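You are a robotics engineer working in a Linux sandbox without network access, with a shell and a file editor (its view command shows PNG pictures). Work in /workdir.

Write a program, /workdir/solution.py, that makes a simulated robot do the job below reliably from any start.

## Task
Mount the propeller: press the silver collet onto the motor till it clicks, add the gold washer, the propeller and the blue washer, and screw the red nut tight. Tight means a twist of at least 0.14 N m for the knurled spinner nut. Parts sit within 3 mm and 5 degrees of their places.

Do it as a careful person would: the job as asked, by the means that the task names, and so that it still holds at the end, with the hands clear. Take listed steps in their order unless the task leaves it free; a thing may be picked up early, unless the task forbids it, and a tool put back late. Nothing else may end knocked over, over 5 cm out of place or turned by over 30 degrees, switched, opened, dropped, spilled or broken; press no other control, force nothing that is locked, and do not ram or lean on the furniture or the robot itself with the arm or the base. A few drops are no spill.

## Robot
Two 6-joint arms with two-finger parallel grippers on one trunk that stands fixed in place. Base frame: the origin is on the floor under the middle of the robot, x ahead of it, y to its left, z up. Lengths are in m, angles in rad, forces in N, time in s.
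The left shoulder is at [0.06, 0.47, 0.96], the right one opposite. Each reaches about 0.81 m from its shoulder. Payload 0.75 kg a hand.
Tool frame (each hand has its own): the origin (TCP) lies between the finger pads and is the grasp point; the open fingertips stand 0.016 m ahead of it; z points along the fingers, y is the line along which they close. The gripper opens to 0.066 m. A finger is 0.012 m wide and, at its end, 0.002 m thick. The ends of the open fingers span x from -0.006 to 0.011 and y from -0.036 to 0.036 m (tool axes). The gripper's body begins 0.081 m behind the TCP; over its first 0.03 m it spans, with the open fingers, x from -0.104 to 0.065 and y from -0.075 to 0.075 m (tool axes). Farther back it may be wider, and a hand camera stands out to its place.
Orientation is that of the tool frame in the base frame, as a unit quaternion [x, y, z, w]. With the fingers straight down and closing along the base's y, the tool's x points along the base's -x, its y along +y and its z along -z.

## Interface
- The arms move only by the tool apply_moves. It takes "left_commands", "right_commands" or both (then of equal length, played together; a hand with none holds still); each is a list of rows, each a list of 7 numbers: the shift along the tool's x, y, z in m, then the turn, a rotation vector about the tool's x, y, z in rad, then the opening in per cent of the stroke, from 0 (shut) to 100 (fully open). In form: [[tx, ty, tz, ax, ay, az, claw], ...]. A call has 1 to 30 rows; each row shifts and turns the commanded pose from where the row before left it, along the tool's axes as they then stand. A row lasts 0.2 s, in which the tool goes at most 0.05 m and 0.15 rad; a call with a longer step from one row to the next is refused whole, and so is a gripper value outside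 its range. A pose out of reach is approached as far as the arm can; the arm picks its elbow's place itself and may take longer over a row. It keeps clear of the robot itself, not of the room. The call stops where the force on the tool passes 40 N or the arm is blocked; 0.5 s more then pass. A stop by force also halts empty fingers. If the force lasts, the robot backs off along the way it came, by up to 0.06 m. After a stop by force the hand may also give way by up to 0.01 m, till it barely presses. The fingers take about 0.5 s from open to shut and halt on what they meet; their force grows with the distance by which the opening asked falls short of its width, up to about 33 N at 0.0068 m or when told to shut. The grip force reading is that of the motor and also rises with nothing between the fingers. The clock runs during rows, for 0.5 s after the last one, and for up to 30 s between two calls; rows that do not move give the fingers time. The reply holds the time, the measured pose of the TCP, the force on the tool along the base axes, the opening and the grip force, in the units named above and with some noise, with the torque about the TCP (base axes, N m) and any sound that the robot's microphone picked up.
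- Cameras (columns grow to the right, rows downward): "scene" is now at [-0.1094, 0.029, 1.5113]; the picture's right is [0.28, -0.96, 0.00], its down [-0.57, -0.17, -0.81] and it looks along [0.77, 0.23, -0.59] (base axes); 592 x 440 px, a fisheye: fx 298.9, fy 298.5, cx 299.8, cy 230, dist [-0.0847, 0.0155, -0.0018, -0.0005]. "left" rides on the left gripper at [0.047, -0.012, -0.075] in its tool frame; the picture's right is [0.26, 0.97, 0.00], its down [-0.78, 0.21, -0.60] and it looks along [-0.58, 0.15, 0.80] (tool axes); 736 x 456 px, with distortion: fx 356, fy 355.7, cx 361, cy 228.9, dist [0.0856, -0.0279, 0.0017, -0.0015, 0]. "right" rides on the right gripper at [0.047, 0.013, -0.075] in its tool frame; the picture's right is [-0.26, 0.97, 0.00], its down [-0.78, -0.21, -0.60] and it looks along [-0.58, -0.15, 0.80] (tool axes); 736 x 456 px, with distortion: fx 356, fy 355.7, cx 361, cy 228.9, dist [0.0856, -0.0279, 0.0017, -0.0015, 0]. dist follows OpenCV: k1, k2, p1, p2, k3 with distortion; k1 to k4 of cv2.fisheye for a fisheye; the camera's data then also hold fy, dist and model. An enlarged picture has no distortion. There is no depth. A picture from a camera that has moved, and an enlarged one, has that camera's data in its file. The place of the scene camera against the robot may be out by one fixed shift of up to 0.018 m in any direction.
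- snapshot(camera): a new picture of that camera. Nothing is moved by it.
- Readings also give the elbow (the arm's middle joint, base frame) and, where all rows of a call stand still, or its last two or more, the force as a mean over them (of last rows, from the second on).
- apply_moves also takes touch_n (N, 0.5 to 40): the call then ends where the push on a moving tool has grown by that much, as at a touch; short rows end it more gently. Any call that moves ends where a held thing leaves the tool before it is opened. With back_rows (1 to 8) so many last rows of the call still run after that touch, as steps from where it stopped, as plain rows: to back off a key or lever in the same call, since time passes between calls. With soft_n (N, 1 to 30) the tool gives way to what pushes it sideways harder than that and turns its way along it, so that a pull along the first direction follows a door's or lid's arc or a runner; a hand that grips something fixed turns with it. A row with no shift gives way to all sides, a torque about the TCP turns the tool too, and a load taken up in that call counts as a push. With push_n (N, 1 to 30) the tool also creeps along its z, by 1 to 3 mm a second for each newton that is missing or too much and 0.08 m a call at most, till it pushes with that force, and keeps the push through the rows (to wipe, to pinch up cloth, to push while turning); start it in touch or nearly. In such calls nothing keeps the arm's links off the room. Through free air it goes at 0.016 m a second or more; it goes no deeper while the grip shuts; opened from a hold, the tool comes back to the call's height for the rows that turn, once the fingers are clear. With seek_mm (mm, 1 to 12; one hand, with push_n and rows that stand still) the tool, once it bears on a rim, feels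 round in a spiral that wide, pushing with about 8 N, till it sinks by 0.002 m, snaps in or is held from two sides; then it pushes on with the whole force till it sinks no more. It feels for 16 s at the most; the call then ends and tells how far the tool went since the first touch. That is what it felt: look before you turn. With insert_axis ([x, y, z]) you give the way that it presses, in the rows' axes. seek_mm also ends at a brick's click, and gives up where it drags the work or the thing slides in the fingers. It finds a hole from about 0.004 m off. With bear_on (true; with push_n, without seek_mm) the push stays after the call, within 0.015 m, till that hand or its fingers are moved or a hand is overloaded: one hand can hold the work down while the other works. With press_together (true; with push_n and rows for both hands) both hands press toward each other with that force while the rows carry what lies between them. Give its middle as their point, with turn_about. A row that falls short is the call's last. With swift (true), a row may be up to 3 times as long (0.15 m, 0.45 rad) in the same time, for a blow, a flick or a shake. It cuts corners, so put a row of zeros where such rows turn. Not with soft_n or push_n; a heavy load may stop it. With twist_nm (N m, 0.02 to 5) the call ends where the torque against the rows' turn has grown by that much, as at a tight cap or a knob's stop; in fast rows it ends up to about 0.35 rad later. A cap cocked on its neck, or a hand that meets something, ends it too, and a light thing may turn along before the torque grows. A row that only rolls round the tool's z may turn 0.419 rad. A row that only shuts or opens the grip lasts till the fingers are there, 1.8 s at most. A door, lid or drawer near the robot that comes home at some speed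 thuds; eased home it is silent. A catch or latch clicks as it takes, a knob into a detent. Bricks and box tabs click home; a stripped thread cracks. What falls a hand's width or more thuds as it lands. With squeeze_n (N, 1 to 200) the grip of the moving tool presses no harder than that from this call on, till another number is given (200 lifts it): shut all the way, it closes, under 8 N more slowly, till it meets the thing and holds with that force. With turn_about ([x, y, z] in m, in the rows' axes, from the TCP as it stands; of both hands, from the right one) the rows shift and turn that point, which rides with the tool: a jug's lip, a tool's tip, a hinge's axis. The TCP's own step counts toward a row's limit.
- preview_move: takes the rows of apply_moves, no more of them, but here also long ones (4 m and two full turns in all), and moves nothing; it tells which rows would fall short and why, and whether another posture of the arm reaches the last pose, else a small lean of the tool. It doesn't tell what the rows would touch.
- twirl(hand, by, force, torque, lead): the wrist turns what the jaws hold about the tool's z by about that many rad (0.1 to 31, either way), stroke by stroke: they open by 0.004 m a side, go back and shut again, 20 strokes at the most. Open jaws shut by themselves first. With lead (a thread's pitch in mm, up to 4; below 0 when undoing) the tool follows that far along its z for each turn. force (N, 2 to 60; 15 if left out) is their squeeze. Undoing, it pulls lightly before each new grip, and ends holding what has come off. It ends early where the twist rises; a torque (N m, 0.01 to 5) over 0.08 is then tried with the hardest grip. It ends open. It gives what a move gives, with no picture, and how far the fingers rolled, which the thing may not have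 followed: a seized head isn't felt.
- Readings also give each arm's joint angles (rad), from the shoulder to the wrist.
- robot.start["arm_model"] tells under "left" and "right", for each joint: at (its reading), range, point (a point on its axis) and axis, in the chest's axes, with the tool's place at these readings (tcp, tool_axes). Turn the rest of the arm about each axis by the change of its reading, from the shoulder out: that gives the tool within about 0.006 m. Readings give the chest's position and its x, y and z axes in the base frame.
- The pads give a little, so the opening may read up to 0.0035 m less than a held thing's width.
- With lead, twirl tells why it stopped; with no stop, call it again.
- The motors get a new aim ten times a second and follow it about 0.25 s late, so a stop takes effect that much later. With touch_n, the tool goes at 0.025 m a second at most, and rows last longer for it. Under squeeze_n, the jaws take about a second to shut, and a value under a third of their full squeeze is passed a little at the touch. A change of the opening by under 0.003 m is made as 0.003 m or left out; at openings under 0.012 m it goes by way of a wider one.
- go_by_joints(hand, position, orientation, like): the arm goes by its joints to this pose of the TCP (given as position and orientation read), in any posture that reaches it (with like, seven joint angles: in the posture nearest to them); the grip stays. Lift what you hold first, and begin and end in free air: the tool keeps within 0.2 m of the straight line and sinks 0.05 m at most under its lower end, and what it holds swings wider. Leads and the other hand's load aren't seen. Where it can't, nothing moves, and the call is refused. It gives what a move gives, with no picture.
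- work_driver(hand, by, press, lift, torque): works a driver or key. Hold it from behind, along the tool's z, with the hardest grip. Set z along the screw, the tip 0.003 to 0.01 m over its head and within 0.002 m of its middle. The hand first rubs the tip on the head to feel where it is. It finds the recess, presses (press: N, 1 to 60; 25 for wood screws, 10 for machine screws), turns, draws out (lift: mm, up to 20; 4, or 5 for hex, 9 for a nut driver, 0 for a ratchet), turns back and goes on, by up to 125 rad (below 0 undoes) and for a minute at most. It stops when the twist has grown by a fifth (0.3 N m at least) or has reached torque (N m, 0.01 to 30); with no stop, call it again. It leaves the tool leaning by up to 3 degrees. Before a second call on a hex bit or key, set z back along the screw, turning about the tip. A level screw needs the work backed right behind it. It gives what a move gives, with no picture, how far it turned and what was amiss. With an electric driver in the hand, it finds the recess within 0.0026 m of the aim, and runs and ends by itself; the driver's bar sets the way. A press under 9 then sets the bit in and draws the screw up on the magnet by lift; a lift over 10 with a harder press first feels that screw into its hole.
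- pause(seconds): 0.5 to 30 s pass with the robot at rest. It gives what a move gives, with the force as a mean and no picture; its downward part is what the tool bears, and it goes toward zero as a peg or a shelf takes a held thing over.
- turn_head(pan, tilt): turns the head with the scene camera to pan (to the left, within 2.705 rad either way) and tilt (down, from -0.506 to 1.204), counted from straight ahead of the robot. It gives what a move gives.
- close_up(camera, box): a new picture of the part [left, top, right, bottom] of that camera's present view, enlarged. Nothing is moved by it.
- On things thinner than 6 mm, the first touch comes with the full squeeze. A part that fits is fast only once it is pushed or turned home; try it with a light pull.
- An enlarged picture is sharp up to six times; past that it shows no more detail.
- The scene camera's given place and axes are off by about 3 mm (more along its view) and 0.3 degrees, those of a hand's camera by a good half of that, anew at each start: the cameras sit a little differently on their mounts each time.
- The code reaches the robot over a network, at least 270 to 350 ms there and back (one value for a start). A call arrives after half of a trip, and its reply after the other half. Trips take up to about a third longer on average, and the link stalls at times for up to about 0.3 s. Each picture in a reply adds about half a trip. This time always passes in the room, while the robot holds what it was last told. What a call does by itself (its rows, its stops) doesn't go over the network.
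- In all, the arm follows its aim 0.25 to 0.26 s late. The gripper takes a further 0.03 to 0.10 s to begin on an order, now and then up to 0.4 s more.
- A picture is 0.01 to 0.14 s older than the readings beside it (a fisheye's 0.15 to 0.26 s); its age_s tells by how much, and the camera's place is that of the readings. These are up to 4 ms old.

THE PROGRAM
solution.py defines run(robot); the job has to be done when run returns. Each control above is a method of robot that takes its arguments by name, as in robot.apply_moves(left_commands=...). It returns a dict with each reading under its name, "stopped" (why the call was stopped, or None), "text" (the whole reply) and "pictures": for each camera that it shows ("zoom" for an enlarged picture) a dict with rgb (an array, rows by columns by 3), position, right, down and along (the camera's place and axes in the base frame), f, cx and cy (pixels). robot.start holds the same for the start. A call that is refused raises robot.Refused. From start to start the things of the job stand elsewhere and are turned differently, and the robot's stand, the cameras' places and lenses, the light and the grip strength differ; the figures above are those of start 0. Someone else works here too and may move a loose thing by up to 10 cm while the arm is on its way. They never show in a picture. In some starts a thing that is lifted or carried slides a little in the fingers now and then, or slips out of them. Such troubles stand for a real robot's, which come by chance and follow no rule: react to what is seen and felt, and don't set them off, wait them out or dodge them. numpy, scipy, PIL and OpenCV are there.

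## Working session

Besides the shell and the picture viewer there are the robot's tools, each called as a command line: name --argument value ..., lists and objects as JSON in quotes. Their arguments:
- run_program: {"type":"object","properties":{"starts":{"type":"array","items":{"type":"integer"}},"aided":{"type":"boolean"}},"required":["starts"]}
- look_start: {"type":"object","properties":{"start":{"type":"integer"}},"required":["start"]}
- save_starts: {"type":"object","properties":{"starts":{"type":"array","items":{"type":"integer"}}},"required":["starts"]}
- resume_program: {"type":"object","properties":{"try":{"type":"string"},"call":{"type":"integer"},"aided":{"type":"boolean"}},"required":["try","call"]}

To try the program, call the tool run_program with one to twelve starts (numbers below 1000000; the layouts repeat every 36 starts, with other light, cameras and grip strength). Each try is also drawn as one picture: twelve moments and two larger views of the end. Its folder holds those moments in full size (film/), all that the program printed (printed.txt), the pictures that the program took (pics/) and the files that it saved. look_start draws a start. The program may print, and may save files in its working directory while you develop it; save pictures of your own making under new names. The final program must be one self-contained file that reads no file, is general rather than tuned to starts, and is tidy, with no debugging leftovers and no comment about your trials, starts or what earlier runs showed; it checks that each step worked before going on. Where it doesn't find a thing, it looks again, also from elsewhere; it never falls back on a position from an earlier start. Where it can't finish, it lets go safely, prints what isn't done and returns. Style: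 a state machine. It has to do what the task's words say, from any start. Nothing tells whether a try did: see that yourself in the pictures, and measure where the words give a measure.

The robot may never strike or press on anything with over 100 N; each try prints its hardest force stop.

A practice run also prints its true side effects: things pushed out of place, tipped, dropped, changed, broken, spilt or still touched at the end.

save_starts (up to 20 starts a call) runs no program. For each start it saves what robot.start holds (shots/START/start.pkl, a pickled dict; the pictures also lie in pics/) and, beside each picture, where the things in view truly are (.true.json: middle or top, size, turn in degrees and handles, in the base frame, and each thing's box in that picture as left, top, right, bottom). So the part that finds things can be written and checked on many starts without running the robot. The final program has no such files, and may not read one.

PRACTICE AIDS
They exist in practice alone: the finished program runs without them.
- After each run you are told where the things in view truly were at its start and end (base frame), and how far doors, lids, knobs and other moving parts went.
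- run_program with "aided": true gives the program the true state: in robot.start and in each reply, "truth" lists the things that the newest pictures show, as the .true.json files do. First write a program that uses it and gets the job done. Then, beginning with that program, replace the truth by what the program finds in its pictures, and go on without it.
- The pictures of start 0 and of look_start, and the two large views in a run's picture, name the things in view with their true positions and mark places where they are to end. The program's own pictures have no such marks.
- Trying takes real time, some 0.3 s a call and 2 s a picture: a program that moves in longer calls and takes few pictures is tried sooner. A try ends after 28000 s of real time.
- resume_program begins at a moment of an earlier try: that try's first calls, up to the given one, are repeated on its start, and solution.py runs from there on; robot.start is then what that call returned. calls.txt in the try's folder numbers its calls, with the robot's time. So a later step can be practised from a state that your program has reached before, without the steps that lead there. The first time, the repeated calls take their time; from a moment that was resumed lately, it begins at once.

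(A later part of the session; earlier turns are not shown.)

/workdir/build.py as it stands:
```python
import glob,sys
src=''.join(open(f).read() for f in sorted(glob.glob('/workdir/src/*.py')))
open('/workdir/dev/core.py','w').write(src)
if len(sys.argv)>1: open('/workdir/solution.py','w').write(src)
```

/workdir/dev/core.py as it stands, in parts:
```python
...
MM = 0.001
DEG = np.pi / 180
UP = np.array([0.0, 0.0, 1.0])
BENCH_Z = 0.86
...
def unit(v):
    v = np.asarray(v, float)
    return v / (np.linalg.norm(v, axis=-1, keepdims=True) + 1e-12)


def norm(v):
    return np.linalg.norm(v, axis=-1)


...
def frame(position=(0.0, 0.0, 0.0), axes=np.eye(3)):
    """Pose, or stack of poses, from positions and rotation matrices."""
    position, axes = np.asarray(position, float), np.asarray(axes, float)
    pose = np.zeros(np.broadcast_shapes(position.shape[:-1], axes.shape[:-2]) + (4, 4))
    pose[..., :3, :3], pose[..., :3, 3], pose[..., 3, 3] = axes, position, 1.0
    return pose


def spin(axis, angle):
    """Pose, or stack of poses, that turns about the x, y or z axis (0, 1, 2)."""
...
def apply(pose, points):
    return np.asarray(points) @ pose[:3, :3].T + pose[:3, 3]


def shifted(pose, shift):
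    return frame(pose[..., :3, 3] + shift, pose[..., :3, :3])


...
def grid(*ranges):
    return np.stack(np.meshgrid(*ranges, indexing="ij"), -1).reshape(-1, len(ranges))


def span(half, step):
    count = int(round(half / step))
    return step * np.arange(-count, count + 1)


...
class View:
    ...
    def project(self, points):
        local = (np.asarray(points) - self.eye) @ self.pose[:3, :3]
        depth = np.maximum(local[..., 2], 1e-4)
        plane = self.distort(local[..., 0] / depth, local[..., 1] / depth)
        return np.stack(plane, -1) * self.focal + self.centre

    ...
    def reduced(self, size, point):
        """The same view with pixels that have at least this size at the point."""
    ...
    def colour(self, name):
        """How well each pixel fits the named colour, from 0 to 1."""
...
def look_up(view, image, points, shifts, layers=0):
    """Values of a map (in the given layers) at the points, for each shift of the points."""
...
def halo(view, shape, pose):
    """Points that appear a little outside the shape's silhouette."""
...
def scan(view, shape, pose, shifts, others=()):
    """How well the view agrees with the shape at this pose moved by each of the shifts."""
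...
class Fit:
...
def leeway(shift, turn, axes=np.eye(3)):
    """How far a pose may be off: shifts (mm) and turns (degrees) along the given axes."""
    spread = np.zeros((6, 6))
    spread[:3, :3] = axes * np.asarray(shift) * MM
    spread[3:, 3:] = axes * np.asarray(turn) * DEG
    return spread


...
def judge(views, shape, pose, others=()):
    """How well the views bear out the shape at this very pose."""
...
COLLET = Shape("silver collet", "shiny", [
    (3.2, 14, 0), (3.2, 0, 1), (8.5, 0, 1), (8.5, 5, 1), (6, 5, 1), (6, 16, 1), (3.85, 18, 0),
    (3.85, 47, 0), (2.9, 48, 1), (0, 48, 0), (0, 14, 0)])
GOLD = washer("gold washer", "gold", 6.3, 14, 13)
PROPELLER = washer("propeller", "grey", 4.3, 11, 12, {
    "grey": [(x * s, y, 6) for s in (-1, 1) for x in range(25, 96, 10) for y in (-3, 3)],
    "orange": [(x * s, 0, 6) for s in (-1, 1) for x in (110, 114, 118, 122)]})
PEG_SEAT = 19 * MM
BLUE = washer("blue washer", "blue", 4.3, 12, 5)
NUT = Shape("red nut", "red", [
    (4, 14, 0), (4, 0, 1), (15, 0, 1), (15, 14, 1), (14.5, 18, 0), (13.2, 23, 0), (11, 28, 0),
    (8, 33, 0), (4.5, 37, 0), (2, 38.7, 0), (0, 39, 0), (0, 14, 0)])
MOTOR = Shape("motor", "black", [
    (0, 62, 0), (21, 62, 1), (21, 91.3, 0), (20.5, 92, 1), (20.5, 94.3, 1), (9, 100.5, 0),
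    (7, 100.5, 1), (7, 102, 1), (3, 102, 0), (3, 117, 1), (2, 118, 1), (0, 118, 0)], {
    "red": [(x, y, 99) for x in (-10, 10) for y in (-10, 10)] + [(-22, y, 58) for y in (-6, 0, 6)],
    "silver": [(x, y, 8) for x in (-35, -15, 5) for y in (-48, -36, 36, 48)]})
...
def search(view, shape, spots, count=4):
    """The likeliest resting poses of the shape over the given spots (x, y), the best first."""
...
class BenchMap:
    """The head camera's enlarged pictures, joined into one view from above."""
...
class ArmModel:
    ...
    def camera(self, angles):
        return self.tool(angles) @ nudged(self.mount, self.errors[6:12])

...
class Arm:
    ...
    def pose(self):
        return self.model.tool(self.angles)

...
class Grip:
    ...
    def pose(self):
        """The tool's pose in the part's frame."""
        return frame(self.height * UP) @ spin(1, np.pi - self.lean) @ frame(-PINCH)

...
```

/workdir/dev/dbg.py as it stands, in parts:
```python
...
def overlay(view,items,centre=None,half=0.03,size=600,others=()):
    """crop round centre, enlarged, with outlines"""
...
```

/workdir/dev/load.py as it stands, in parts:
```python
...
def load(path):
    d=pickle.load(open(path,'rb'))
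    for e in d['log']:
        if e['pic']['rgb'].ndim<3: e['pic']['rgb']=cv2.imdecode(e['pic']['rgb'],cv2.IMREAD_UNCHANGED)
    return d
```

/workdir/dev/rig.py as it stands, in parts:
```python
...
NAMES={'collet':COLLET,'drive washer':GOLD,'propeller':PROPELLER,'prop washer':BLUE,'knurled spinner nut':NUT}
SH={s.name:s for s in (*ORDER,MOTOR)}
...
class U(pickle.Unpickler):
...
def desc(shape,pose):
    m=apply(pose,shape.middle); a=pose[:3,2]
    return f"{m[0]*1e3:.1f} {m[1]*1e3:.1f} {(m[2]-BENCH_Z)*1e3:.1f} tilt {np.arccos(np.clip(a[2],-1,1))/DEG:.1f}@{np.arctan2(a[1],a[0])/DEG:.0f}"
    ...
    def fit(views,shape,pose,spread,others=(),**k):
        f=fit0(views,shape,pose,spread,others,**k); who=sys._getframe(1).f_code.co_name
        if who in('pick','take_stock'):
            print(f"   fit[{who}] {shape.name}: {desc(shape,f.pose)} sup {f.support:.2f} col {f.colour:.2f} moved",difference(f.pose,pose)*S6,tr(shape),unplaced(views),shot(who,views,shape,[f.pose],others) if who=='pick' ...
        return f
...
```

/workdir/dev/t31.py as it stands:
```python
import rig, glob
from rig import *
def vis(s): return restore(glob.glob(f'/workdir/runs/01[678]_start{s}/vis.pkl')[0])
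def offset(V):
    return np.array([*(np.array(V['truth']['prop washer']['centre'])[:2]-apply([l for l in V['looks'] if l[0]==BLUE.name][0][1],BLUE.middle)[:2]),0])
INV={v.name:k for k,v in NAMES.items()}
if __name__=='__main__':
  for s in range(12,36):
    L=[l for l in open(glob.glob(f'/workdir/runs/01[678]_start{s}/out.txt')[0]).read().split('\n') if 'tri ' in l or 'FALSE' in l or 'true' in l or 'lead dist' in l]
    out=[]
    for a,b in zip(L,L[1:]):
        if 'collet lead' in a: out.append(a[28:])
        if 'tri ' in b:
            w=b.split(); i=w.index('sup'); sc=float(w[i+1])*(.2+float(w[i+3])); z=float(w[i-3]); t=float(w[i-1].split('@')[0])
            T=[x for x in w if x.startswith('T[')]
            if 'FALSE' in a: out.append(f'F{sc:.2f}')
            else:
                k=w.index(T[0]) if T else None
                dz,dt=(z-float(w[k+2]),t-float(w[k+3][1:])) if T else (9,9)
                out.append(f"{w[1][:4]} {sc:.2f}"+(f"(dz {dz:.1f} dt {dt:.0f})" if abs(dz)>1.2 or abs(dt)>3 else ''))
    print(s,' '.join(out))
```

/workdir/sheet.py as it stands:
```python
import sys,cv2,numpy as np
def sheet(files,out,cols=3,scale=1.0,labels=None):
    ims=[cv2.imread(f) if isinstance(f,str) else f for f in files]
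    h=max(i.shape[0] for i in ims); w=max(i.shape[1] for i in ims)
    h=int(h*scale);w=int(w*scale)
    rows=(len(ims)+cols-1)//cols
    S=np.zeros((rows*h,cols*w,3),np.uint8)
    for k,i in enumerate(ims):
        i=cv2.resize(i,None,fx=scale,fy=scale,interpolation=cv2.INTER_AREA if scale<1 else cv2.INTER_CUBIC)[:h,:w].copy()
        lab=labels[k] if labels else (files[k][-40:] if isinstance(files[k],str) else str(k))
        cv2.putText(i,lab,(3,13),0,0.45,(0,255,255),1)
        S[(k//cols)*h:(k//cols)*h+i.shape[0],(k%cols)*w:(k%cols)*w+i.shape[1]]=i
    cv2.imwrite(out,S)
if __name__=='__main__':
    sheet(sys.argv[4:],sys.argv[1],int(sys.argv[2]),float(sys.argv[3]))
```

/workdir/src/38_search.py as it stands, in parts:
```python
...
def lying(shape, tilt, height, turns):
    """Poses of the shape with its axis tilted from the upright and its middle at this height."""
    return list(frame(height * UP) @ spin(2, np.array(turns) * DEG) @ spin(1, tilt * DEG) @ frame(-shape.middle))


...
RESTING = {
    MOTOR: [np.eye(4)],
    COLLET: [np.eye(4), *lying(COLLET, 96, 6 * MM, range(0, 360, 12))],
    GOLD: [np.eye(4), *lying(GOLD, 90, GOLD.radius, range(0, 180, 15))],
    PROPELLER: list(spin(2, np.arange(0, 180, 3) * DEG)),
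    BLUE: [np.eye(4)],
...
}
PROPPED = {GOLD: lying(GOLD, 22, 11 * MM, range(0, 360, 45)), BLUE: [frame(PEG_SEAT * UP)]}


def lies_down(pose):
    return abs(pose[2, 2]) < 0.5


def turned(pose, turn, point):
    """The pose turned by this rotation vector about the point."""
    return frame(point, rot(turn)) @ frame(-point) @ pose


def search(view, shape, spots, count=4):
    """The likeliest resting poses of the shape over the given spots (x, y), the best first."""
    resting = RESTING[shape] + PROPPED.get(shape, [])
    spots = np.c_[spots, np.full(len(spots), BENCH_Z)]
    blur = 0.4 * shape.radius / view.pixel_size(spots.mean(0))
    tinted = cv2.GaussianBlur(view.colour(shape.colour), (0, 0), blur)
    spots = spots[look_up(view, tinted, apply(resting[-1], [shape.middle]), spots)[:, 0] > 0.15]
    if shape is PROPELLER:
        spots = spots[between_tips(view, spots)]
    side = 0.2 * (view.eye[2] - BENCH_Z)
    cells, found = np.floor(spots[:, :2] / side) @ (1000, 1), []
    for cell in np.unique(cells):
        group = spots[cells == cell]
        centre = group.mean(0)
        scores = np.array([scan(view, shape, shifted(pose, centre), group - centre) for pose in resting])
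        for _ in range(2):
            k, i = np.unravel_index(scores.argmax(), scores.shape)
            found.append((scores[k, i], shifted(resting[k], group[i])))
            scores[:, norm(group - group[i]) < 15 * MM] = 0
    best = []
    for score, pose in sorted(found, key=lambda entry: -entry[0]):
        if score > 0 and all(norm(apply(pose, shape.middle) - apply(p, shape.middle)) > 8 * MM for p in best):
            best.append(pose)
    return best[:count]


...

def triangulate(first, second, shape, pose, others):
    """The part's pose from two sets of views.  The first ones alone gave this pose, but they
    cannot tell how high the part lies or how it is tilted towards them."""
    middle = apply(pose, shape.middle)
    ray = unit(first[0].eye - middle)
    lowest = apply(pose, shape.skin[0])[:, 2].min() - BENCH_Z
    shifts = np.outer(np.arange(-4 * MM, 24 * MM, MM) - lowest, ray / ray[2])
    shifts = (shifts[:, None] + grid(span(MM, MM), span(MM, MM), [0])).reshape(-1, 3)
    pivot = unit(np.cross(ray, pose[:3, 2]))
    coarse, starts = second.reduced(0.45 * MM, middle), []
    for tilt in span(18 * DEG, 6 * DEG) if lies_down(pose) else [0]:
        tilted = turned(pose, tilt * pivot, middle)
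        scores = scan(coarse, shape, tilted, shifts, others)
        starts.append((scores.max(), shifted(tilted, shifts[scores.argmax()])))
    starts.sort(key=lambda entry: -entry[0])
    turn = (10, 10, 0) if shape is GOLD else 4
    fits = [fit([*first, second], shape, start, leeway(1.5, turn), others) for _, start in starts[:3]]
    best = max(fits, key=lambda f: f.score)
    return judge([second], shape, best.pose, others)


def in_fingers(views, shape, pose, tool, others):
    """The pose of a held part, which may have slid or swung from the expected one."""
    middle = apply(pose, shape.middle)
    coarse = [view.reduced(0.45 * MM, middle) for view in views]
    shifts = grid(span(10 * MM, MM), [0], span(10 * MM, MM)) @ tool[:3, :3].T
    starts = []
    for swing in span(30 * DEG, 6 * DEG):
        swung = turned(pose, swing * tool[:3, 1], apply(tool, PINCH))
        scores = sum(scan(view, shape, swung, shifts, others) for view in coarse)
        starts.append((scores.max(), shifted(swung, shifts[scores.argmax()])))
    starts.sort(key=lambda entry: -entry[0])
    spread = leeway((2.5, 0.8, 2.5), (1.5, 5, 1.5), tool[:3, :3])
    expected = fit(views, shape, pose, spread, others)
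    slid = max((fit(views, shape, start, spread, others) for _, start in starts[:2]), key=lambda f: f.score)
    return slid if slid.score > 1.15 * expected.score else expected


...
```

View /workdir/v/a.png

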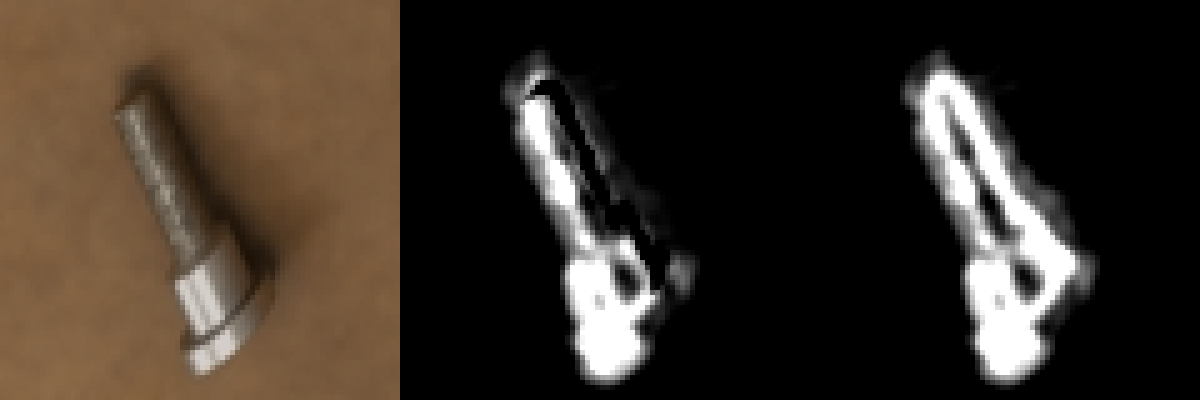

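```bash
cd /workdir/dev; cat > t34.py <<'E'
from t31 import *
import sys
from multiprocessing import Pool
def one(s):
    V=vis(s); c=np.array(V['truth']['collet']['centre'])
    bench=BenchMap(V['tiles']); top=bench.top
    off=offset(V); c=c-off
    spots=V['motor'][:2,3]+grid(np.arange(-0.2,0.15,2*MM),np.arange(-0.42,0.42,2*MM))
    spots=spots[norm(spots-V['motor'][:2,3])>26*MM]
    t=time.time(); ps=search(top,COLLET,spots,24); t1=time.time()
    R=[]
    for p in ps:
        f=fit(V['tiles'],COLLET,p,leeway((2,2,0.01),(4,4,5)),[(MOTOR,V['motor'])])
        wood=look_up(top,top.colour('wood'),halo(top,COLLET,f.pose),np.zeros((1,3))).mean()
        R.append(dict(pose=f.pose,scan=scan(top,COLLET,p,np.zeros((1,3)))[0],sup=f.support,col=f.colour,score=f.score,wood=wood,d=norm((apply(f.pose,COLLET.middle)-c)[:2])))
    return s,R,V['motor'],V['leads'],t1-t,time.time()-t1,V['truth']
if __name__=='__main__':
    out=Pool(2).map(one,range(36)); pickle.dump(out,open('leads.pkl','wb'))
    for s,R,m,L,a,b,T in out:
        k=int(np.argmin([r['d'] for r in R])); r=R[k]; F=[x for x in R if x['d']>0.03]
        print(s,f"rank {k} d {r['d']*1e3:.0f} score {r['score']:.2f} wood {r['wood']:.2f} | false",' '.join(f"{x['score']:.2f}/{x['wood']:.1f}" for x in sorted(F,key=lambda x:-x['score'])[:5]),f't {a:.1f} {b:.1f}')
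E
time python3 t34.py
```

```text
0 rank 0 d 6 score 0.16 wood 1.00 | false 0.13/0.6 0.10/0.5 0.09/0.3 0.09/0.6 0.07/0.5 t 2.9 3.3
1 rank 0 d 1 score 0.15 wood 1.00 | false 0.11/0.3 0.11/0.4 0.11/0.8 0.11/0.4 0.10/0.5 t 3.1 3.3
2 rank 0 d 2 score 0.15 wood 1.00 | false 0.16/0.5 0.13/0.5 0.12/0.7 0.11/0.3 0.11/0.4 t 3.0 3.6
3 rank 0 d 1 score 0.18 wood 1.00 | false 0.11/0.5 0.09/0.4 0.09/0.5 0.09/0.4 0.09/0.5 t 2.5 3.4
4 rank 0 d 3 score 0.22 wood 1.00 | false 0.12/0.6 0.11/0.5 0.11/0.3 0.10/0.7 0.09/0.5 t 2.6 3.5
5 rank 0 d 1 score 0.14 wood 1.00 | false 0.13/0.5 0.12/0.6 0.11/0.6 0.10/0.6 0.09/0.6 t 2.8 3.2
6 rank 0 d 0 score 0.17 wood 1.00 | false 0.14/0.5 0.10/0.4 0.09/0.7 0.09/0.6 0.09/0.4 t 3.2 3.2
7 rank 1 d 3 score 0.22 wood 0.48 | false 0.12/0.5 0.11/0.5 0.08/0.6 0.07/0.5 0.07/0.5 t 2.6 3.5
8 rank 0 d 0 score 0.21 wood 1.00 | false 0.14/0.4 0.14/0.5 0.11/0.5 0.11/0.6 0.09/0.3 t 3.0 3.7
9 rank 2 d 5 score 0.13 wood 0.71 | false 0.17/0.6 0.13/0.6 0.13/0.4 0.10/0.5 0.10/0.6 t 2.9 3.7
10 rank 3 d 14 score 0.06 wood 0.63 | false 0.14/0.7 0.09/0.5 0.09/0.4 0.08/0.6 0.08/0.4 t 2.3 3.1
11 rank 0 d 9 score 0.20 wood 0.44 | false 0.13/0.7 0.13/0.6 0.10/0.5 0.10/0.4 0.09/0.6 t 2.4 3.2
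12 rank 0 d 2 score 0.26 wood 1.00 | false 0.12/0.7 0.11/0.6 0.11/0.4 0.10/0.6 0.10/0.3 t 2.6 3.0
13 rank 0 d 1 score 0.17 wood 1.00 | false 0.12/0.4 0.10/0.5 0.10/0.4 0.09/0.5 0.09/0.3 t 2.4 3.7
14 rank 0 d 1 score 0.17 wood 1.00 | false 0.13/0.4 0.11/0.5 0.11/0.4 0.10/0.7 0.10/0.1 t 2.6 3.1
15 rank 0 d 3 score 0.27 wood 1.00 | false 0.09/0.3 0.08/0.2 0.07/0.6 0.07/0.8 0.07/0.4 t 2.4 3.3
16 rank 0 d 1 score 0.22 wood 1.00 | false 0.11/0.4 0.11/0.7 0.10/0.4 0.09/0.4 0.09/0.7 t 3.1 3.2
17 rank 0 d 1 score 0.18 wood 1.00 | false 0.11/0.7 0.10/0.5 0.10/0.3 0.09/0.4 0.09/0.5 t 2.7 3.7
18 rank 8 d 2 score 0.14 wood 1.00 | false 0.14/0.6 0.13/0.5 0.11/0.7 0.11/0.4 0.11/0.6 t 2.4 3.3
19 rank 0 d 1 score 0.16 wood 0.95 | false 0.18/0.5 0.11/0.7 0.10/0.6 0.10/0.5 0.10/0.6 t 2.6 3.5
20 rank 0 d 1 score 0.20 wood 1.00 | false 0.11/0.7 0.11/0.0 0.10/0.6 0.10/0.5 0.09/0.5 t 2.7 3.4
21 rank 0 d 4 score 0.15 wood 0.75 | false 0.10/0.6 0.10/0.6 0.10/0.4 0.08/0.7 0.08/0.7 t 2.3 3.2
22 rank 0 d 1 score 0.20 wood 1.00 | false 0.11/0.5 0.09/0.4 0.09/0.6 0.09/0.5 0.08/0.4 t 2.5 3.6
23 rank 0 d 7 score 0.14 wood 0.46 | false 0.10/0.4 0.09/0.4 0.08/0.5 0.08/0.5 0.08/0.5 t 2.4 3.6
24 rank 0 d 2 score 0.31 wood 1.00 | false 0.13/0.7 0.12/0.5 0.11/0.5 0.11/0.6 0.11/0.5 t 2.7 3.1
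25 rank 0 d 0 score 0.19 wood 1.00 | false 0.14/0.6 0.13/0.6 0.10/0.4 0.10/0.6 0.09/0.6 t 2.7 3.5
26 rank 0 d 1 score 0.24 wood 1.00 | false 0.13/0.6 0.13/0.5 0.12/0.7 0.12/0.6 0.11/0.4 t 2.9 3.9
27 rank 1 d 3 score 0.11 wood 0.56 | false 0.11/0.7 0.11/0.3 0.10/0.4 0.08/0.4 0.08/0.6 t 2.7 3.2
28 rank 0 d 2 score 0.16 wood 1.00 | false 0.16/0.6 0.11/0.4 0.10/0.6 0.09/0.3 0.09/0.7 t 2.8 3.2
29 rank 2 d 2 score 0.11 wood 0.47 | false 0.14/0.6 0.11/0.6 0.11/0.2 0.10/0.5 0.10/0.6 t 2.8 3.3
30 rank 0 d 3 score 0.13 wood 0.74 | false 0.14/0.5 0.12/0.4 0.12/0.7 0.10/0.6 0.09/0.5 t 2.8 3.5
31 rank 0 d 1 score 0.16 wood 1.00 | false 0.13/0.6 0.11/0.5 0.11/0.5 0.10/0.5 0.08/0.9 t 2.7 3.4
32 rank 0 d 5 score 0.20 wood 1.00 | false 0.14/0.5 0.12/0.3 0.12/0.7 0.11/0.6 0.11/0.5 t 2.8 3.2
33 rank 0 d 0 score 0.22 wood 1.00 | false 0.15/0.6 0.10/0.4 0.10/0.6 0.10/0.5 0.10/0.5 t 2.2 3.4
34 rank 0 d 6 score 0.15 wood 0.34 | false 0.11/0.7 0.11/0.6 0.10/0.6 0.10/0.6 0.08/0.5 t 2.6 3.4
35 rank 0 d 1 score 0.16 wood 1.00 | false 0.10/0.4 0.10/0.5 0.09/0.4 0.09/0.4 0.09/0.5 t 2.9 3.6
real	2m51.607s
user	4m59.571s
sys	0m8.766s
```

```bash
cd /workdir; python3 - <<'E'
import re
p='src/38_search.py'; s=open(p).read()
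a=s.index('def triangulate('); b=s.index('def in_fingers(')
new='''def deepened(own, other, shape, pose, others):
    """One view cannot tell how high a part lies, or how it is tilted towards the camera.  These
    are the poses that look like this one in the own view, and best agree with the other."""
    middle = apply(pose, shape.middle)
    ray = unit(own.eye - middle)
    shifts = np.outer(np.arange(-4 * MM, 24 * MM, MM) - clear_of_bench(shape, pose), ray / ray[2])
    shifts = (shifts[:, None] + grid(span(MM, MM), span(MM, MM), [0])).reshape(-1, 3)
    pivot = unit(np.cross(ray, pose[:3, 2]))
    coarse, starts = other.reduced(0.45 * MM, middle), []
    for tilt in span(24 * DEG, 6 * DEG) if lies_down(pose) else [0]:
        tilted = turned(pose, tilt * pivot, middle)
        scores = scan(coarse, shape, tilted, shifts, others)
        starts.append((scores.max(), shifted(tilted, shifts[scores.argmax()])))
    return [start for _, start in sorted(starts, key=lambda entry: -entry[0])[:2]]


def clear_of_bench(shape, pose):
    """How high the part's lowest point is over the bench."""
    radius, height = shape.profile.T
    return (pose[2, 3] + height * pose[2, 2] - radius * norm(pose[:2, 2])).min() - BENCH_Z


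def laid_down(shape, pose):
    """The pose on the bare bench that is most like this one."""
    heading = np.arctan2(pose[1, 0 if shape is PROPELLER else 2], pose[0, 0 if shape is PROPELLER else 2])
    rest = RESTING[shape][int(lies_down(pose))]
    return frame((*apply(pose, shape.middle)[:2], BENCH_Z)) @ spin(2, heading) @ rest


def triangulate(first, second, shape, pose, others):
    """The pose of a part that one view shows near this pose, given a second from another side."""
    middle, views = apply(pose, shape.middle), [first, second]
    starts = deepened(first, second, shape, pose, others)
    if shape is not PROPELLER:
        spots = middle[:2] + grid(span(26 * MM, 2 * MM), span(26 * MM, 2 * MM))
        for guess in search(second.reduced(0.8 * MM, middle), shape, spots, 2):
            starts += deepened(second, first, shape, guess, others)
    turn = (10, 10, 0) if shape is GOLD else 4
    best = max((fit(views, shape, start, leeway(1.5, turn), others) for start in starts),
               key=lambda found: found.score)
    if clear_of_bench(shape, best.pose) < 4 * MM:
        flat = fit(views, shape, laid_down(shape, best.pose), leeway((1.5, 1.5, 0.3), (0.5, 0.5, 4)), others)
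        best = flat if flat.score > 0.85 * best.score else best
    return judge([second], shape, best.pose, others)


'''
open(p,'w').write(s[:a]+new+s[b:])
E
python3 build.py; cd dev; cat > t35.py <<'E'
from t31 import *
import sys
from multiprocessing import Pool
def central(tiles,p): return min(tiles,key=lambda v:np.abs(v.project(p)-np.array(v.rgb.shape[1::-1])/2).max())
def one(s):
    V=vis(s); out=[]; off=None; res=[]
    for name,p,true,v,_ in sorted(V['looks'],key=lambda l:l[0]!=BLUE.name):
        sh=SH[name]; T=V['truth'][INV[name]]; t=time.time()
        f=triangulate(central(V['tiles'],apply(p,sh.middle)),v,sh,p,[(MOTOR,V['motor'])])
        m=apply(f.pose,sh.middle); c=np.array(T['centre']); tilt=np.arccos(np.clip(f.pose[2,2],-1,1))/DEG
        if off is None: off=(c-m)*(1,1,0)
        e=(m+off-c)*1e3; dt=tilt-(T.get('tilt') or 0)
        res.append((name,true,f.pose,f.support,f.colour))
        if true is not None and not true: out.append(f"F{f.score:.2f}"+('!' if norm(e)<8 else ''))
        else: out.append(f"{name.split()[0][:4]} {f.score:.2f}"+(f"(e {e} dt {dt:.0f} T{T.get('tilt')})" if abs(e[2])>1.2 or norm(e[:2])>2.5 or abs(dt)>3 else ''))
    print(s,' '.join(out),flush=True)
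    return s,res
if __name__=='__main__':
    S=[int(x) for x in sys.argv[1:]] or range(36)
    out=Pool(2).map(one,S,1)
    if len(sys.argv)==1: pickle.dump(dict(out),open('tri.pkl','wb'))
E
time python3 t35.py | sort -n
```

```text
0 blue 0.71 silv 0.30(e [-5.6 -0.3 -0.4] dt -0 T96) F0.15 F0.04 gold 0.63(e [-4.   0.7 -0.3] dt 0 T0) prop 0.38(e [-3.8 -1.  -0.2] dt 0 T0) red 0.53
1 blue 0.65 silv 0.36 F0.12 F0.08 gold 0.58 prop 0.37(e [ 0.1 -0.1 -0.4] dt -4 T5) red 0.46
2 blue 0.70 silv 0.31 F0.08 F0.10 gold 0.56 prop 0.35(e [-2.3 -2.  -0.1] dt 0 T0) red 0.51
3 blue 0.70 silv 0.29 F0.11 F0.11 gold 0.63 prop 0.40 red 0.50
4 blue 0.67 silv 0.23 F0.13 F0.12 gold 0.61(e [ 2.7  1.5 -0.2] dt 0 T0) prop 0.39(e [ 3.7  0.6 -0.3] dt 0 T0) red 0.46(e [2.6 0.6 0.1] dt -0 T90)
5 blue 0.65 silv 0.23 F0.11 F0.12 gold 0.55 prop 0.32 red 0.48
6 blue 0.67 silv 0.37 F0.09 F0.07 gold 0.61 prop 0.42 red 0.50
7 blue 0.64 silv 0.37 F0.08 silv 0.15(e [ 3.8 -5.3  1.5] dt -18 T103) gold 0.58 prop 0.40 red 0.41
8 blue 0.67 silv 0.29 F0.13 F0.15 gold 0.54 prop 0.37 red 0.46
9 blue 0.70 F0.12 F0.17 silv 0.28 gold 0.51 prop 0.44 red 0.52
10 blue 0.69 F0.09 F0.07 F0.11 silv 0.12(e [-10.7  -2.6  -8.3] dt -0 T96) gold 0.62 prop 0.40(e [-2.7 -0.9 -0. ] dt 0 T0) red 0.50
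11 blue 0.64 silv 0.23 F0.06 F0.11 gold 0.53 prop 0.40 red 0.47(e [ 1.1  0.5 -0. ] dt 3 T104)
12 blue 0.57 silv 0.23 F0.19 gold 0.50 prop 0.36(e [ 2.7 -0.1 -0.1] dt 0 T0) red 0.37
13 blue 0.61(e [0.  0.  0.4] dt 4 T0) silv 0.27 F0.08 F0.07 gold 0.56(e [ 2.7 -0.5 -0.4] dt 0 T0) prop 0.36(e [ 2.9  0.4 -0. ] dt 0 T0) red 0.46
14 blue 0.61 silv 0.25 F0.09 F0.08 gold 0.52 prop 0.38 red 0.38
15 blue 0.59 silv 0.28(e [-3.4 -2.6 -0.3] dt 0 T96) gold 0.53 prop 0.37(e [-2.8 -0.8 -0.2] dt 0 T0) red 0.40
16 blue 0.66 silv 0.29 F0.13 F0.14 gold 0.60 prop 0.38 red 0.47
17 blue 0.62 silv 0.25 F0.12 F0.11 gold 0.54 prop 0.38 red 0.46
18 blue 0.63 F0.11 F0.10 F0.06 F0.06 silv 0.25 gold 0.56(e [ 2.6  0.3 -0.1] dt 0 T0) prop 0.39(e [ 3.6 -1.3 -0.1] dt 0 T0) red 0.45
19 blue 0.65 silv 0.34 F0.11 F0.11 gold 0.55(e [-3.2  1.2 -0.3] dt 0 T0) prop 0.41(e [-2.6 -0.5 -0.1] dt 0 T0) red 0.52 red 0.51
20 blue 0.63 silv 0.22 F0.10 gold 0.57 prop 0.33 red 0.41
21 blue 0.59 silv 0.30(e [3.6 1.3 0. ] dt 0 T96) F0.12 F0.12! gold 0.55(e [ 2.7  0.5 -0.4] dt 0 T0) prop 0.36(e [3.4 1.4 0. ] dt 0 T0) red 0.53(e [ 5.5 -1.3 -0.2] dt 0 T90)
22 blue 0.63 silv 0.28 F0.10 F0.14 gold 0.52 prop 0.32 red 0.43
23 blue 0.63 silv 0.33 F0.10 F0.09 gold 0.58 prop 0.38(e [ 3.3  0.2 -0. ] dt 0 T0) red 0.43
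24 blue 0.62(e [0.  0.  0.2] dt 3 T0) silv 0.22 F0.07 gold 0.54 prop 0.34(e [ 4.2  0.7 -0.2] dt 0 T0) red 0.41
25 blue 0.63 silv 0.31 F0.09 F0.13 gold 0.55 prop 0.39 red 0.38
26 blue 0.65 silv 0.29 F0.05 F0.12 gold 0.60 prop 0.36 red 0.53
27 blue 0.65 F0.07 F0.05 silv 0.23(e [ 0.4  1.8 -5. ] dt 12 T84) gold 0.60 prop 0.43(e [ 3.9  0.6 -0. ] dt 0 T0) red 0.44
28 blue 0.65 silv 0.31(e [ 0.4 -2.5 -0.1] dt -0 T96) F0.13 F0.07 gold 0.59(e [ 3.1 -1.3 -0.4] dt 0 T0) prop 0.34(e [-3.7 -0.5 -0.1] dt 0 T0) red 0.47
29 blue 0.66 F0.12 silv 0.27 F0.14 gold 0.51 prop 0.40 red 0.36
30 blue 0.64 silv 0.31 F0.07 F0.10 gold 0.57 prop 0.36 red 0.50
31 blue 0.63 silv 0.33 F0.04 F0.10 gold 0.54 prop 0.39 red 0.42
32 blue 0.66 silv 0.29 F0.09 F0.06 gold 0.60 prop 0.43 red 0.51
33 blue 0.57 silv 0.25 F0.10 F0.12 gold 0.55 prop 0.38 red 0.40
34 blue 0.67 silv 0.38 F0.11 F0.15 gold 0.59 prop 0.36(e [-3.9  0.6  0.1] dt 0 T0) red 0.49
35 blue 0.69 silv 0.26 F0.14 F0.09 F0.03 gold 0.61 prop 0.40 red 0.49
real	2m54.875s
user	5m31.986s
sys	0m7.895s
```

```bash
cd /workdir/dev; cat > t36.py <<'E'
from t35 import *
from sheet import sheet
R=pickle.load(open('tri.pkl','rb'))
tr=[];fa=[]
for s,res in R.items():
    for name,true,pose,sup,col in res:
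        if name==COLLET.name: (fa if true is not None and not true else tr).append((round(sup,2),round(col,2),s))
print('true',sorted(tr)[:10]); print('false',sorted(fa)[::-1][:10])
ims=[];lab=[]
for s in (10,27,9,12):
    V=vis(s); L=sorted(V['looks'],key=lambda l:l[0]!=BLUE.name)
    ks=[k for k,r in enumerate(R[s]) if r[0]==COLLET.name and ((r[1] is None or r[1]) if s in(10,27) else r[3]*(.2+r[4])>.165 and not r[1])]
    k=ks[0]; p=R[s][k][2]; c=apply(p,COLLET.middle)
    print(s,V['truth']['collet'],desc(COLLET,p),V['motor'][:3,3])
    ims+=[overlay(v,[(COLLET,p)],centre=c,half=.05,size=400) for v in(central(V['tiles'],c),L[k][3])]; lab+=[str(s)]*2
sheet(ims,'/workdir/v/a.png',4,1.0,lab)
E
python3 t36.py
```

```text
true [(0.13, 0.73, 10), (0.15, 0.77, 7), (0.21, 0.87, 4), (0.21, 0.88, 20), (0.21, 0.9, 24), (0.22, 0.85, 5), (0.22, 0.91, 14), (0.22, 0.92, 17), (0.23, 0.87, 18), (0.23, 0.9, 33)]
false [(0.21, 0.31, 3), (0.2, 0.72, 12), (0.2, 0.64, 9), (0.2, 0.56, 34), (0.2, 0.37, 18), (0.19, 0.47, 9), (0.19, 0.44, 17), (0.18, 0.65, 8), (0.18, 0.52, 16), (0.18, 0.37, 31)]
10 {'name': 'collet', 'centre': [0.446, 0.208, 0.874], 'size': [0.017, 0.017, 0.048], 'yaw': -90.0, 'tilt': 96, 'foot_top_z': [0.861, 0.887]} 433.1 209.4 5.7 tilt 95.8@179 [0.5 0.3 0.9]
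27 {'name': 'collet', 'centre': [0.453, 0.063, 0.871], 'size': [0.017, 0.017, 0.048], 'yaw': 162.0, 'tilt': 84, 'foot_top_z': [0.86, 0.882]} 453.5 63.8 6.0 tilt 95.6@-13 [0.5 0.1 0.9]
9 {'name': 'collet', 'centre': [0.449, 0.073, 0.87], 'size': [0.017, 0.017, 0.048], 'yaw': 65.0, 'tilt': 107, 'foot_top_z': [0.855, 0.886]} 378.5 55.0 6.1 tilt 95.6@3 [0.4 0.  0.9]
12 {'name': 'collet', 'centre': [0.349, 0.037, 0.866], 'size': [0.017, 0.017, 0.048], 'yaw': -174.0, 'tilt': 96, 'foot_top_z': [0.853, 0.879]} 469.5 70.6 0.5 tilt 101.3@88 [0.5 0.1 0.9]
```

View /workdir/v/a.png

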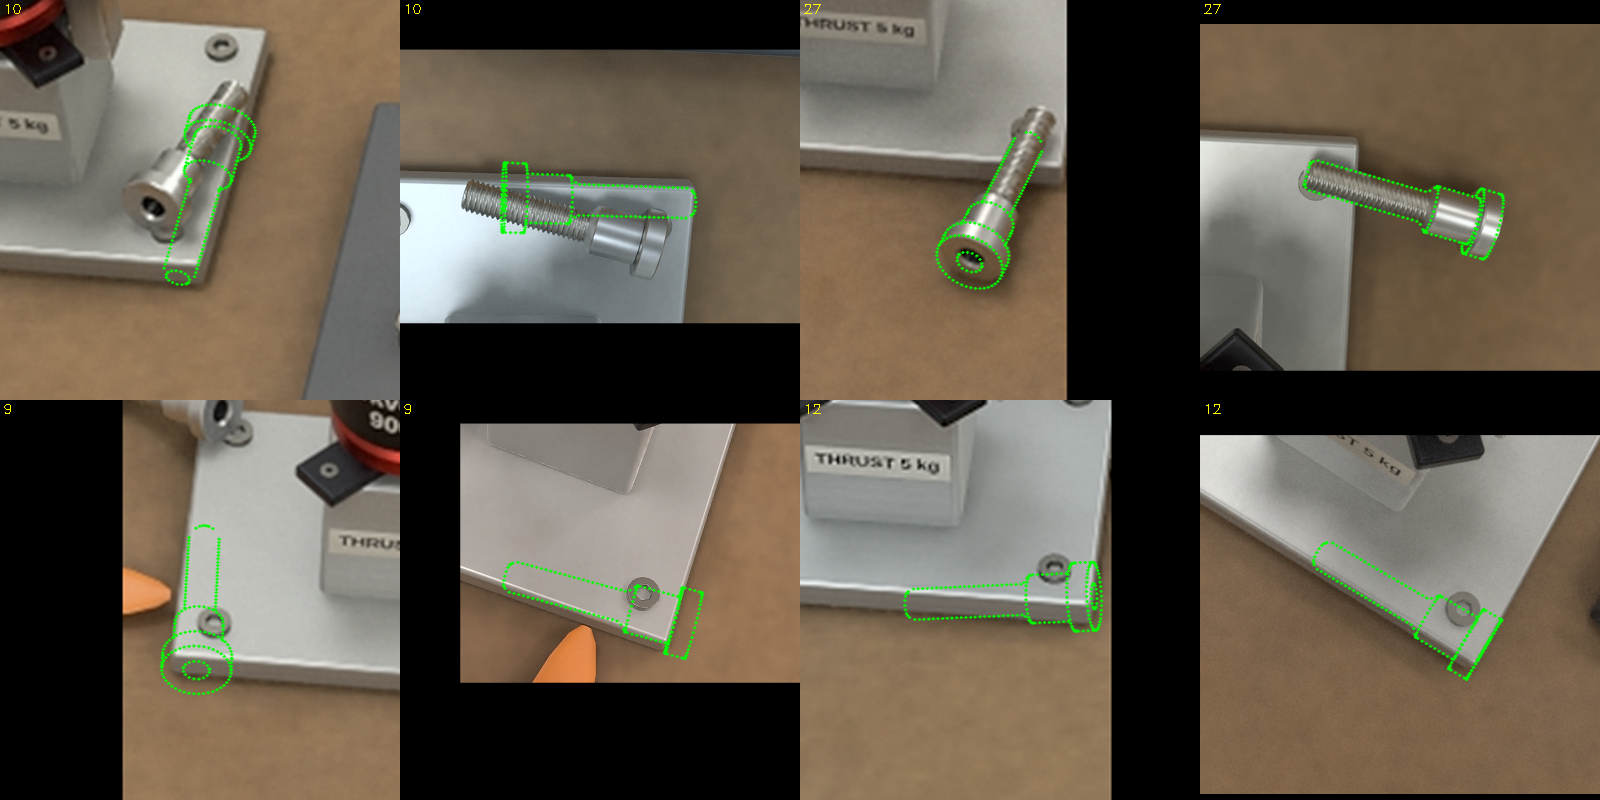

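```bash
cd /workdir; python3 - <<'E'
import re
p='src/38_search.py'; s=open(p).read()
a=s.index('def deepened('); b=s.index('def in_fingers(')
new='''def headroom(shape, pose, motor, shifts=np.zeros((1, 3))):
    """How high the part, moved by each of the shifts, is over the bench or the stand's plate."""
    points = apply(pose, shape.skin[0]) - motor[:3, 3]
    points = points[points[:, 2] < points[:, 2].min() + PLATE[2]]
    x, y, z = (np.float32(points[:, k]) + np.float32(shifts[:, k, None]) for k in range(3))
    on_plate = (np.abs(x) < PLATE[0] - 2 * MM) & (np.abs(y) < PLATE[1] - 2 * MM)
    return (z - PLATE[2] * on_plate).min(1)


def laid_down(shape, pose):
    """The pose on the bare bench that is most like this one."""
    axis = pose[:2, 0 if shape is PROPELLER else 2]
    spot = frame((*apply(pose, shape.middle)[:2], BENCH_Z))
    return spot @ spin(2, np.arctan2(axis[1], axis[0])) @ RESTING[shape][int(lies_down(pose))]


def triangulate(views, shape, lead, motor, others):
    """The pose of a part that the first view shows near the lead, given a second from elsewhere."""
    middle = apply(lead, shape.middle)
    ray = (views[0].eye - middle) / (views[0].eye - middle)[2]
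    if shape is PROPELLER:
        poses, reach = [laid_down(shape, lead)], 4 * MM
    else:
        poses = [shifted(pose, (*middle[:2], BENCH_Z)) for pose in RESTING[shape] + PROPPED[shape]]
        poses = [shifted(p, (apply(p, shape.middle) - middle)[2] * ray * (1, 1, 0)) for p in poses]
        reach = 16 * MM
    shifts = grid(span(reach, 2 * MM), span(reach, 2 * MM), [0])
    shifts = np.vstack([shifts + rise * ray for rise in np.arange(0, 16 * MM, 2.5 * MM)])
    coarse, starts = [view.reduced(0.8 * MM, middle) for view in views], []
    for pose in poses:
        scores = sum(scan(view, shape, pose, shifts, others) for view in coarse)
        scores *= headroom(shape, pose, motor, shifts) > -2 * MM
        starts.append((scores.max(), shifted(pose, shifts[scores.argmax()])))
    starts.sort(key=lambda entry: -entry[0])

    def merit(found):
        return found.score * (headroom(shape, found.pose, motor)[0] > -2 * MM)

    spread = leeway(1.5, (10, 10, 0) if shape is GOLD else 5)
    best = max((fit(views, shape, start, spread, others) for _, start in starts[:6]), key=merit)
    flat = fit(views, shape, laid_down(shape, best.pose), leeway((1.5, 1.5, 0.3), (0.5, 0.5, 4)), others)
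    if merit(flat) > 0.9 * merit(best):
        best = flat
    return judge(views[1:], shape, best.pose, others) if merit(best) > 0 else Fit(lead, 0.0, 0.0)


'''
s=s[:a]+new+s[b:]
s=s.replace('''PROPPED = {GOLD: lying(GOLD, 22, 11 * MM, range(0, 360, 45)), BLUE: [frame(PEG_SEAT * UP)]}
''','''# The same for things that lie partly or wholly on something else.
PROPPED = {
    COLLET: [*lying(COLLET, 84, 9 * MM, range(0, 360, 12)), *lying(COLLET, 109, 10 * MM, range(0, 360, 12))],
    GOLD: lying(GOLD, 22, 11 * MM, range(0, 360, 45)),
    BLUE: [frame(PEG_SEAT * UP)],
    NUT: [*lying(NUT, 104, 15 * MM, range(0, 360, 12)), *lying(NUT, 20, 23 * MM, range(0, 360, 45))],
}
PLATE = np.array([42, 55, 8]) * MM
''')
s=s.replace("resting = RESTING[shape] + PROPPED.get(shape, [])","resting = RESTING[shape] + (PROPPED[shape] if shape in (GOLD, BLUE) else [])")
open(p,'w').write(s)
E
python3 build.py; cd dev; sed -i 's/f=triangulate(central(V\[.tiles.\],apply(p,sh.middle)),v,sh,p,/f=triangulate([central(V["tiles"],apply(p,sh.middle)),v],sh,p,V["motor"],/' t35.py; sed -i 's/norm(e\[:2\])>2.5/norm(e[:2])>4.5/; s/print(s,. ..join(out),flush=True)/print(s," ".join(out),f"{time.time()-t0:.0f}s",flush=True)/; s/V=vis(s); out=\[\]/t0=time.time(); V=vis(s); out=[]/' t35.py; time python3 t35.py | sort -n; python3 - <<'E'
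from t31 import *
print({(n,t.get('yaw')) for s in range(36) for n,t in vis(s)['truth'].items() if n not in NAMES and ('stand' in n or 'motor' in n)})
E
```

```text
0 blue 0.71 silv 0.30(e [-5.5 -0.3 -0.4] dt -0 T96) F0.04 F0.08 gold 0.62 prop 0.38 red 0.53 13s
1 blue 0.65 silv 0.36 F0.05 F0.07 gold 0.58 prop 0.37(e [ 0.1 -0.1 -0.4] dt -4 T5) red 0.46 12s
2 blue 0.70 silv 0.29 F0.04 F0.04 gold 0.57 prop 0.35 red 0.51 13s
3 blue 0.70(e [0.  0.  0.5] dt 3 T0) silv 0.30(e [-0.5 -0.8  0.4] dt -4 T96) F0.09 F0.07 gold 0.63 prop 0.40 red 0.52 13s
4 blue 0.67 silv 0.23 F0.09 F0.15 gold 0.61 prop 0.39 red 0.48 12s
5 blue 0.65 silv 0.25(e [ 1.  -0.2 -1.2] dt -0 T96) F0.03 F0.05 gold 0.55 prop 0.32 red 0.48 12s
6 blue 0.67 silv 0.37 F0.04 F0.12 gold 0.61 prop 0.43 red 0.50 12s
7 blue 0.64 silv 0.37 F0.06 silv 0.24 gold 0.58 prop 0.40 red 0.48 12s
8 blue 0.67 silv 0.29 F0.03 F0.04 gold 0.54 prop 0.37 red 0.47 13s
9 blue 0.70 F0.07 F0.03 silv 0.30 gold 0.52 prop 0.44 red 0.52 13s
10 blue 0.69 F0.15 F0.07 F0.09 silv 0.17(e [-7.3 -1.2  2.6] dt 7 T96) gold 0.62 prop 0.40 red 0.50 15s
11 blue 0.64(e [0.  0.  0.4] dt 3 T0) silv 0.23 F0.07 F0.10 gold 0.53 prop 0.40 red 0.43 13s
12 blue 0.57 silv 0.21 F0.18 gold 0.49 prop 0.36 red 0.37 10s
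13 blue 0.61(e [0.  0.  0.3] dt 4 T0) silv 0.27 F0.07 F0.04 gold 0.56 prop 0.36 red 0.47 13s
14 blue 0.61 silv 0.25 F0.04 F0.17 gold 0.53 prop 0.38 red 0.37 13s
15 blue 0.59 silv 0.28 gold 0.53 prop 0.37 red 0.40 7s
16 blue 0.66 silv 0.29 F0.04 F0.03 gold 0.60 prop 0.38 red 0.47 13s
17 blue 0.62 silv 0.25 F0.04 F0.05 gold 0.54 prop 0.38 red 0.46 14s
18 blue 0.63 F0.10 F0.10 F0.06 F0.11 silv 0.26 gold 0.56 prop 0.38 red 0.45 19s
19 blue 0.65 silv 0.34 F0.04 F0.06 gold 0.55 prop 0.41 red 0.52 red 0.51 15s
20 blue 0.63 silv 0.22 F0.05 gold 0.57 prop 0.33 red 0.40 10s
21 blue 0.59 silv 0.30 F0.05 F0.13 gold 0.55 prop 0.36 red 0.53(e [ 5.5 -1.4 -0.2] dt 0 T90) 13s
22 blue 0.63 silv 0.28 F0.06 F0.05 gold 0.52 prop 0.32 red 0.43 13s
23 blue 0.63 silv 0.33 F0.09 F0.04 gold 0.58 prop 0.38 red 0.43 13s
24 blue 0.63(e [0.  0.  0.2] dt 3 T0) silv 0.24 F0.08 gold 0.54 prop 0.34 red 0.41 10s
25 blue 0.63(e [0.  0.  0.4] dt 3 T0) silv 0.31 F0.03 F0.05 gold 0.55 prop 0.38 red 0.37 13s
26 blue 0.65 silv 0.29 F0.08 F0.04 gold 0.60 prop 0.43(e [-1.3  0.1  0.1] dt 6 T0) red 0.53 13s
27 blue 0.65 F0.06 F0.04 silv 0.25 gold 0.60 prop 0.43 red 0.44 13s
28 blue 0.65 silv 0.31 F0.04 F0.06 gold 0.59 prop 0.33 red 0.48 14s
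29 blue 0.66 F0.04 silv 0.27 F0.05 gold 0.51 prop 0.40 red 0.37 14s
30 blue 0.64 silv 0.31 F0.05 F0.05 gold 0.58 prop 0.36 red 0.50 13s
31 blue 0.63 silv 0.33 F0.07 F0.13 gold 0.54 prop 0.39 red 0.43 13s
32 blue 0.66 silv 0.23 F0.04 F0.08 gold 0.60 prop 0.43 red 0.51 13s
33 blue 0.57 silv 0.26 F0.04 F0.03 gold 0.55 prop 0.38 red 0.39 13s
34 blue 0.67 silv 0.38(e [-0.2  0.3 -0.8] dt 3 T94) F0.10 F0.14 gold 0.59 prop 0.36 red 0.49 12s
35 blue 0.69 silv 0.32 F0.03 F0.10 F0.02 gold 0.62 prop 0.40 red 0.49 14s
set()
real	3m56.367s
user	7m36.690s
sys	0m2.949s
```

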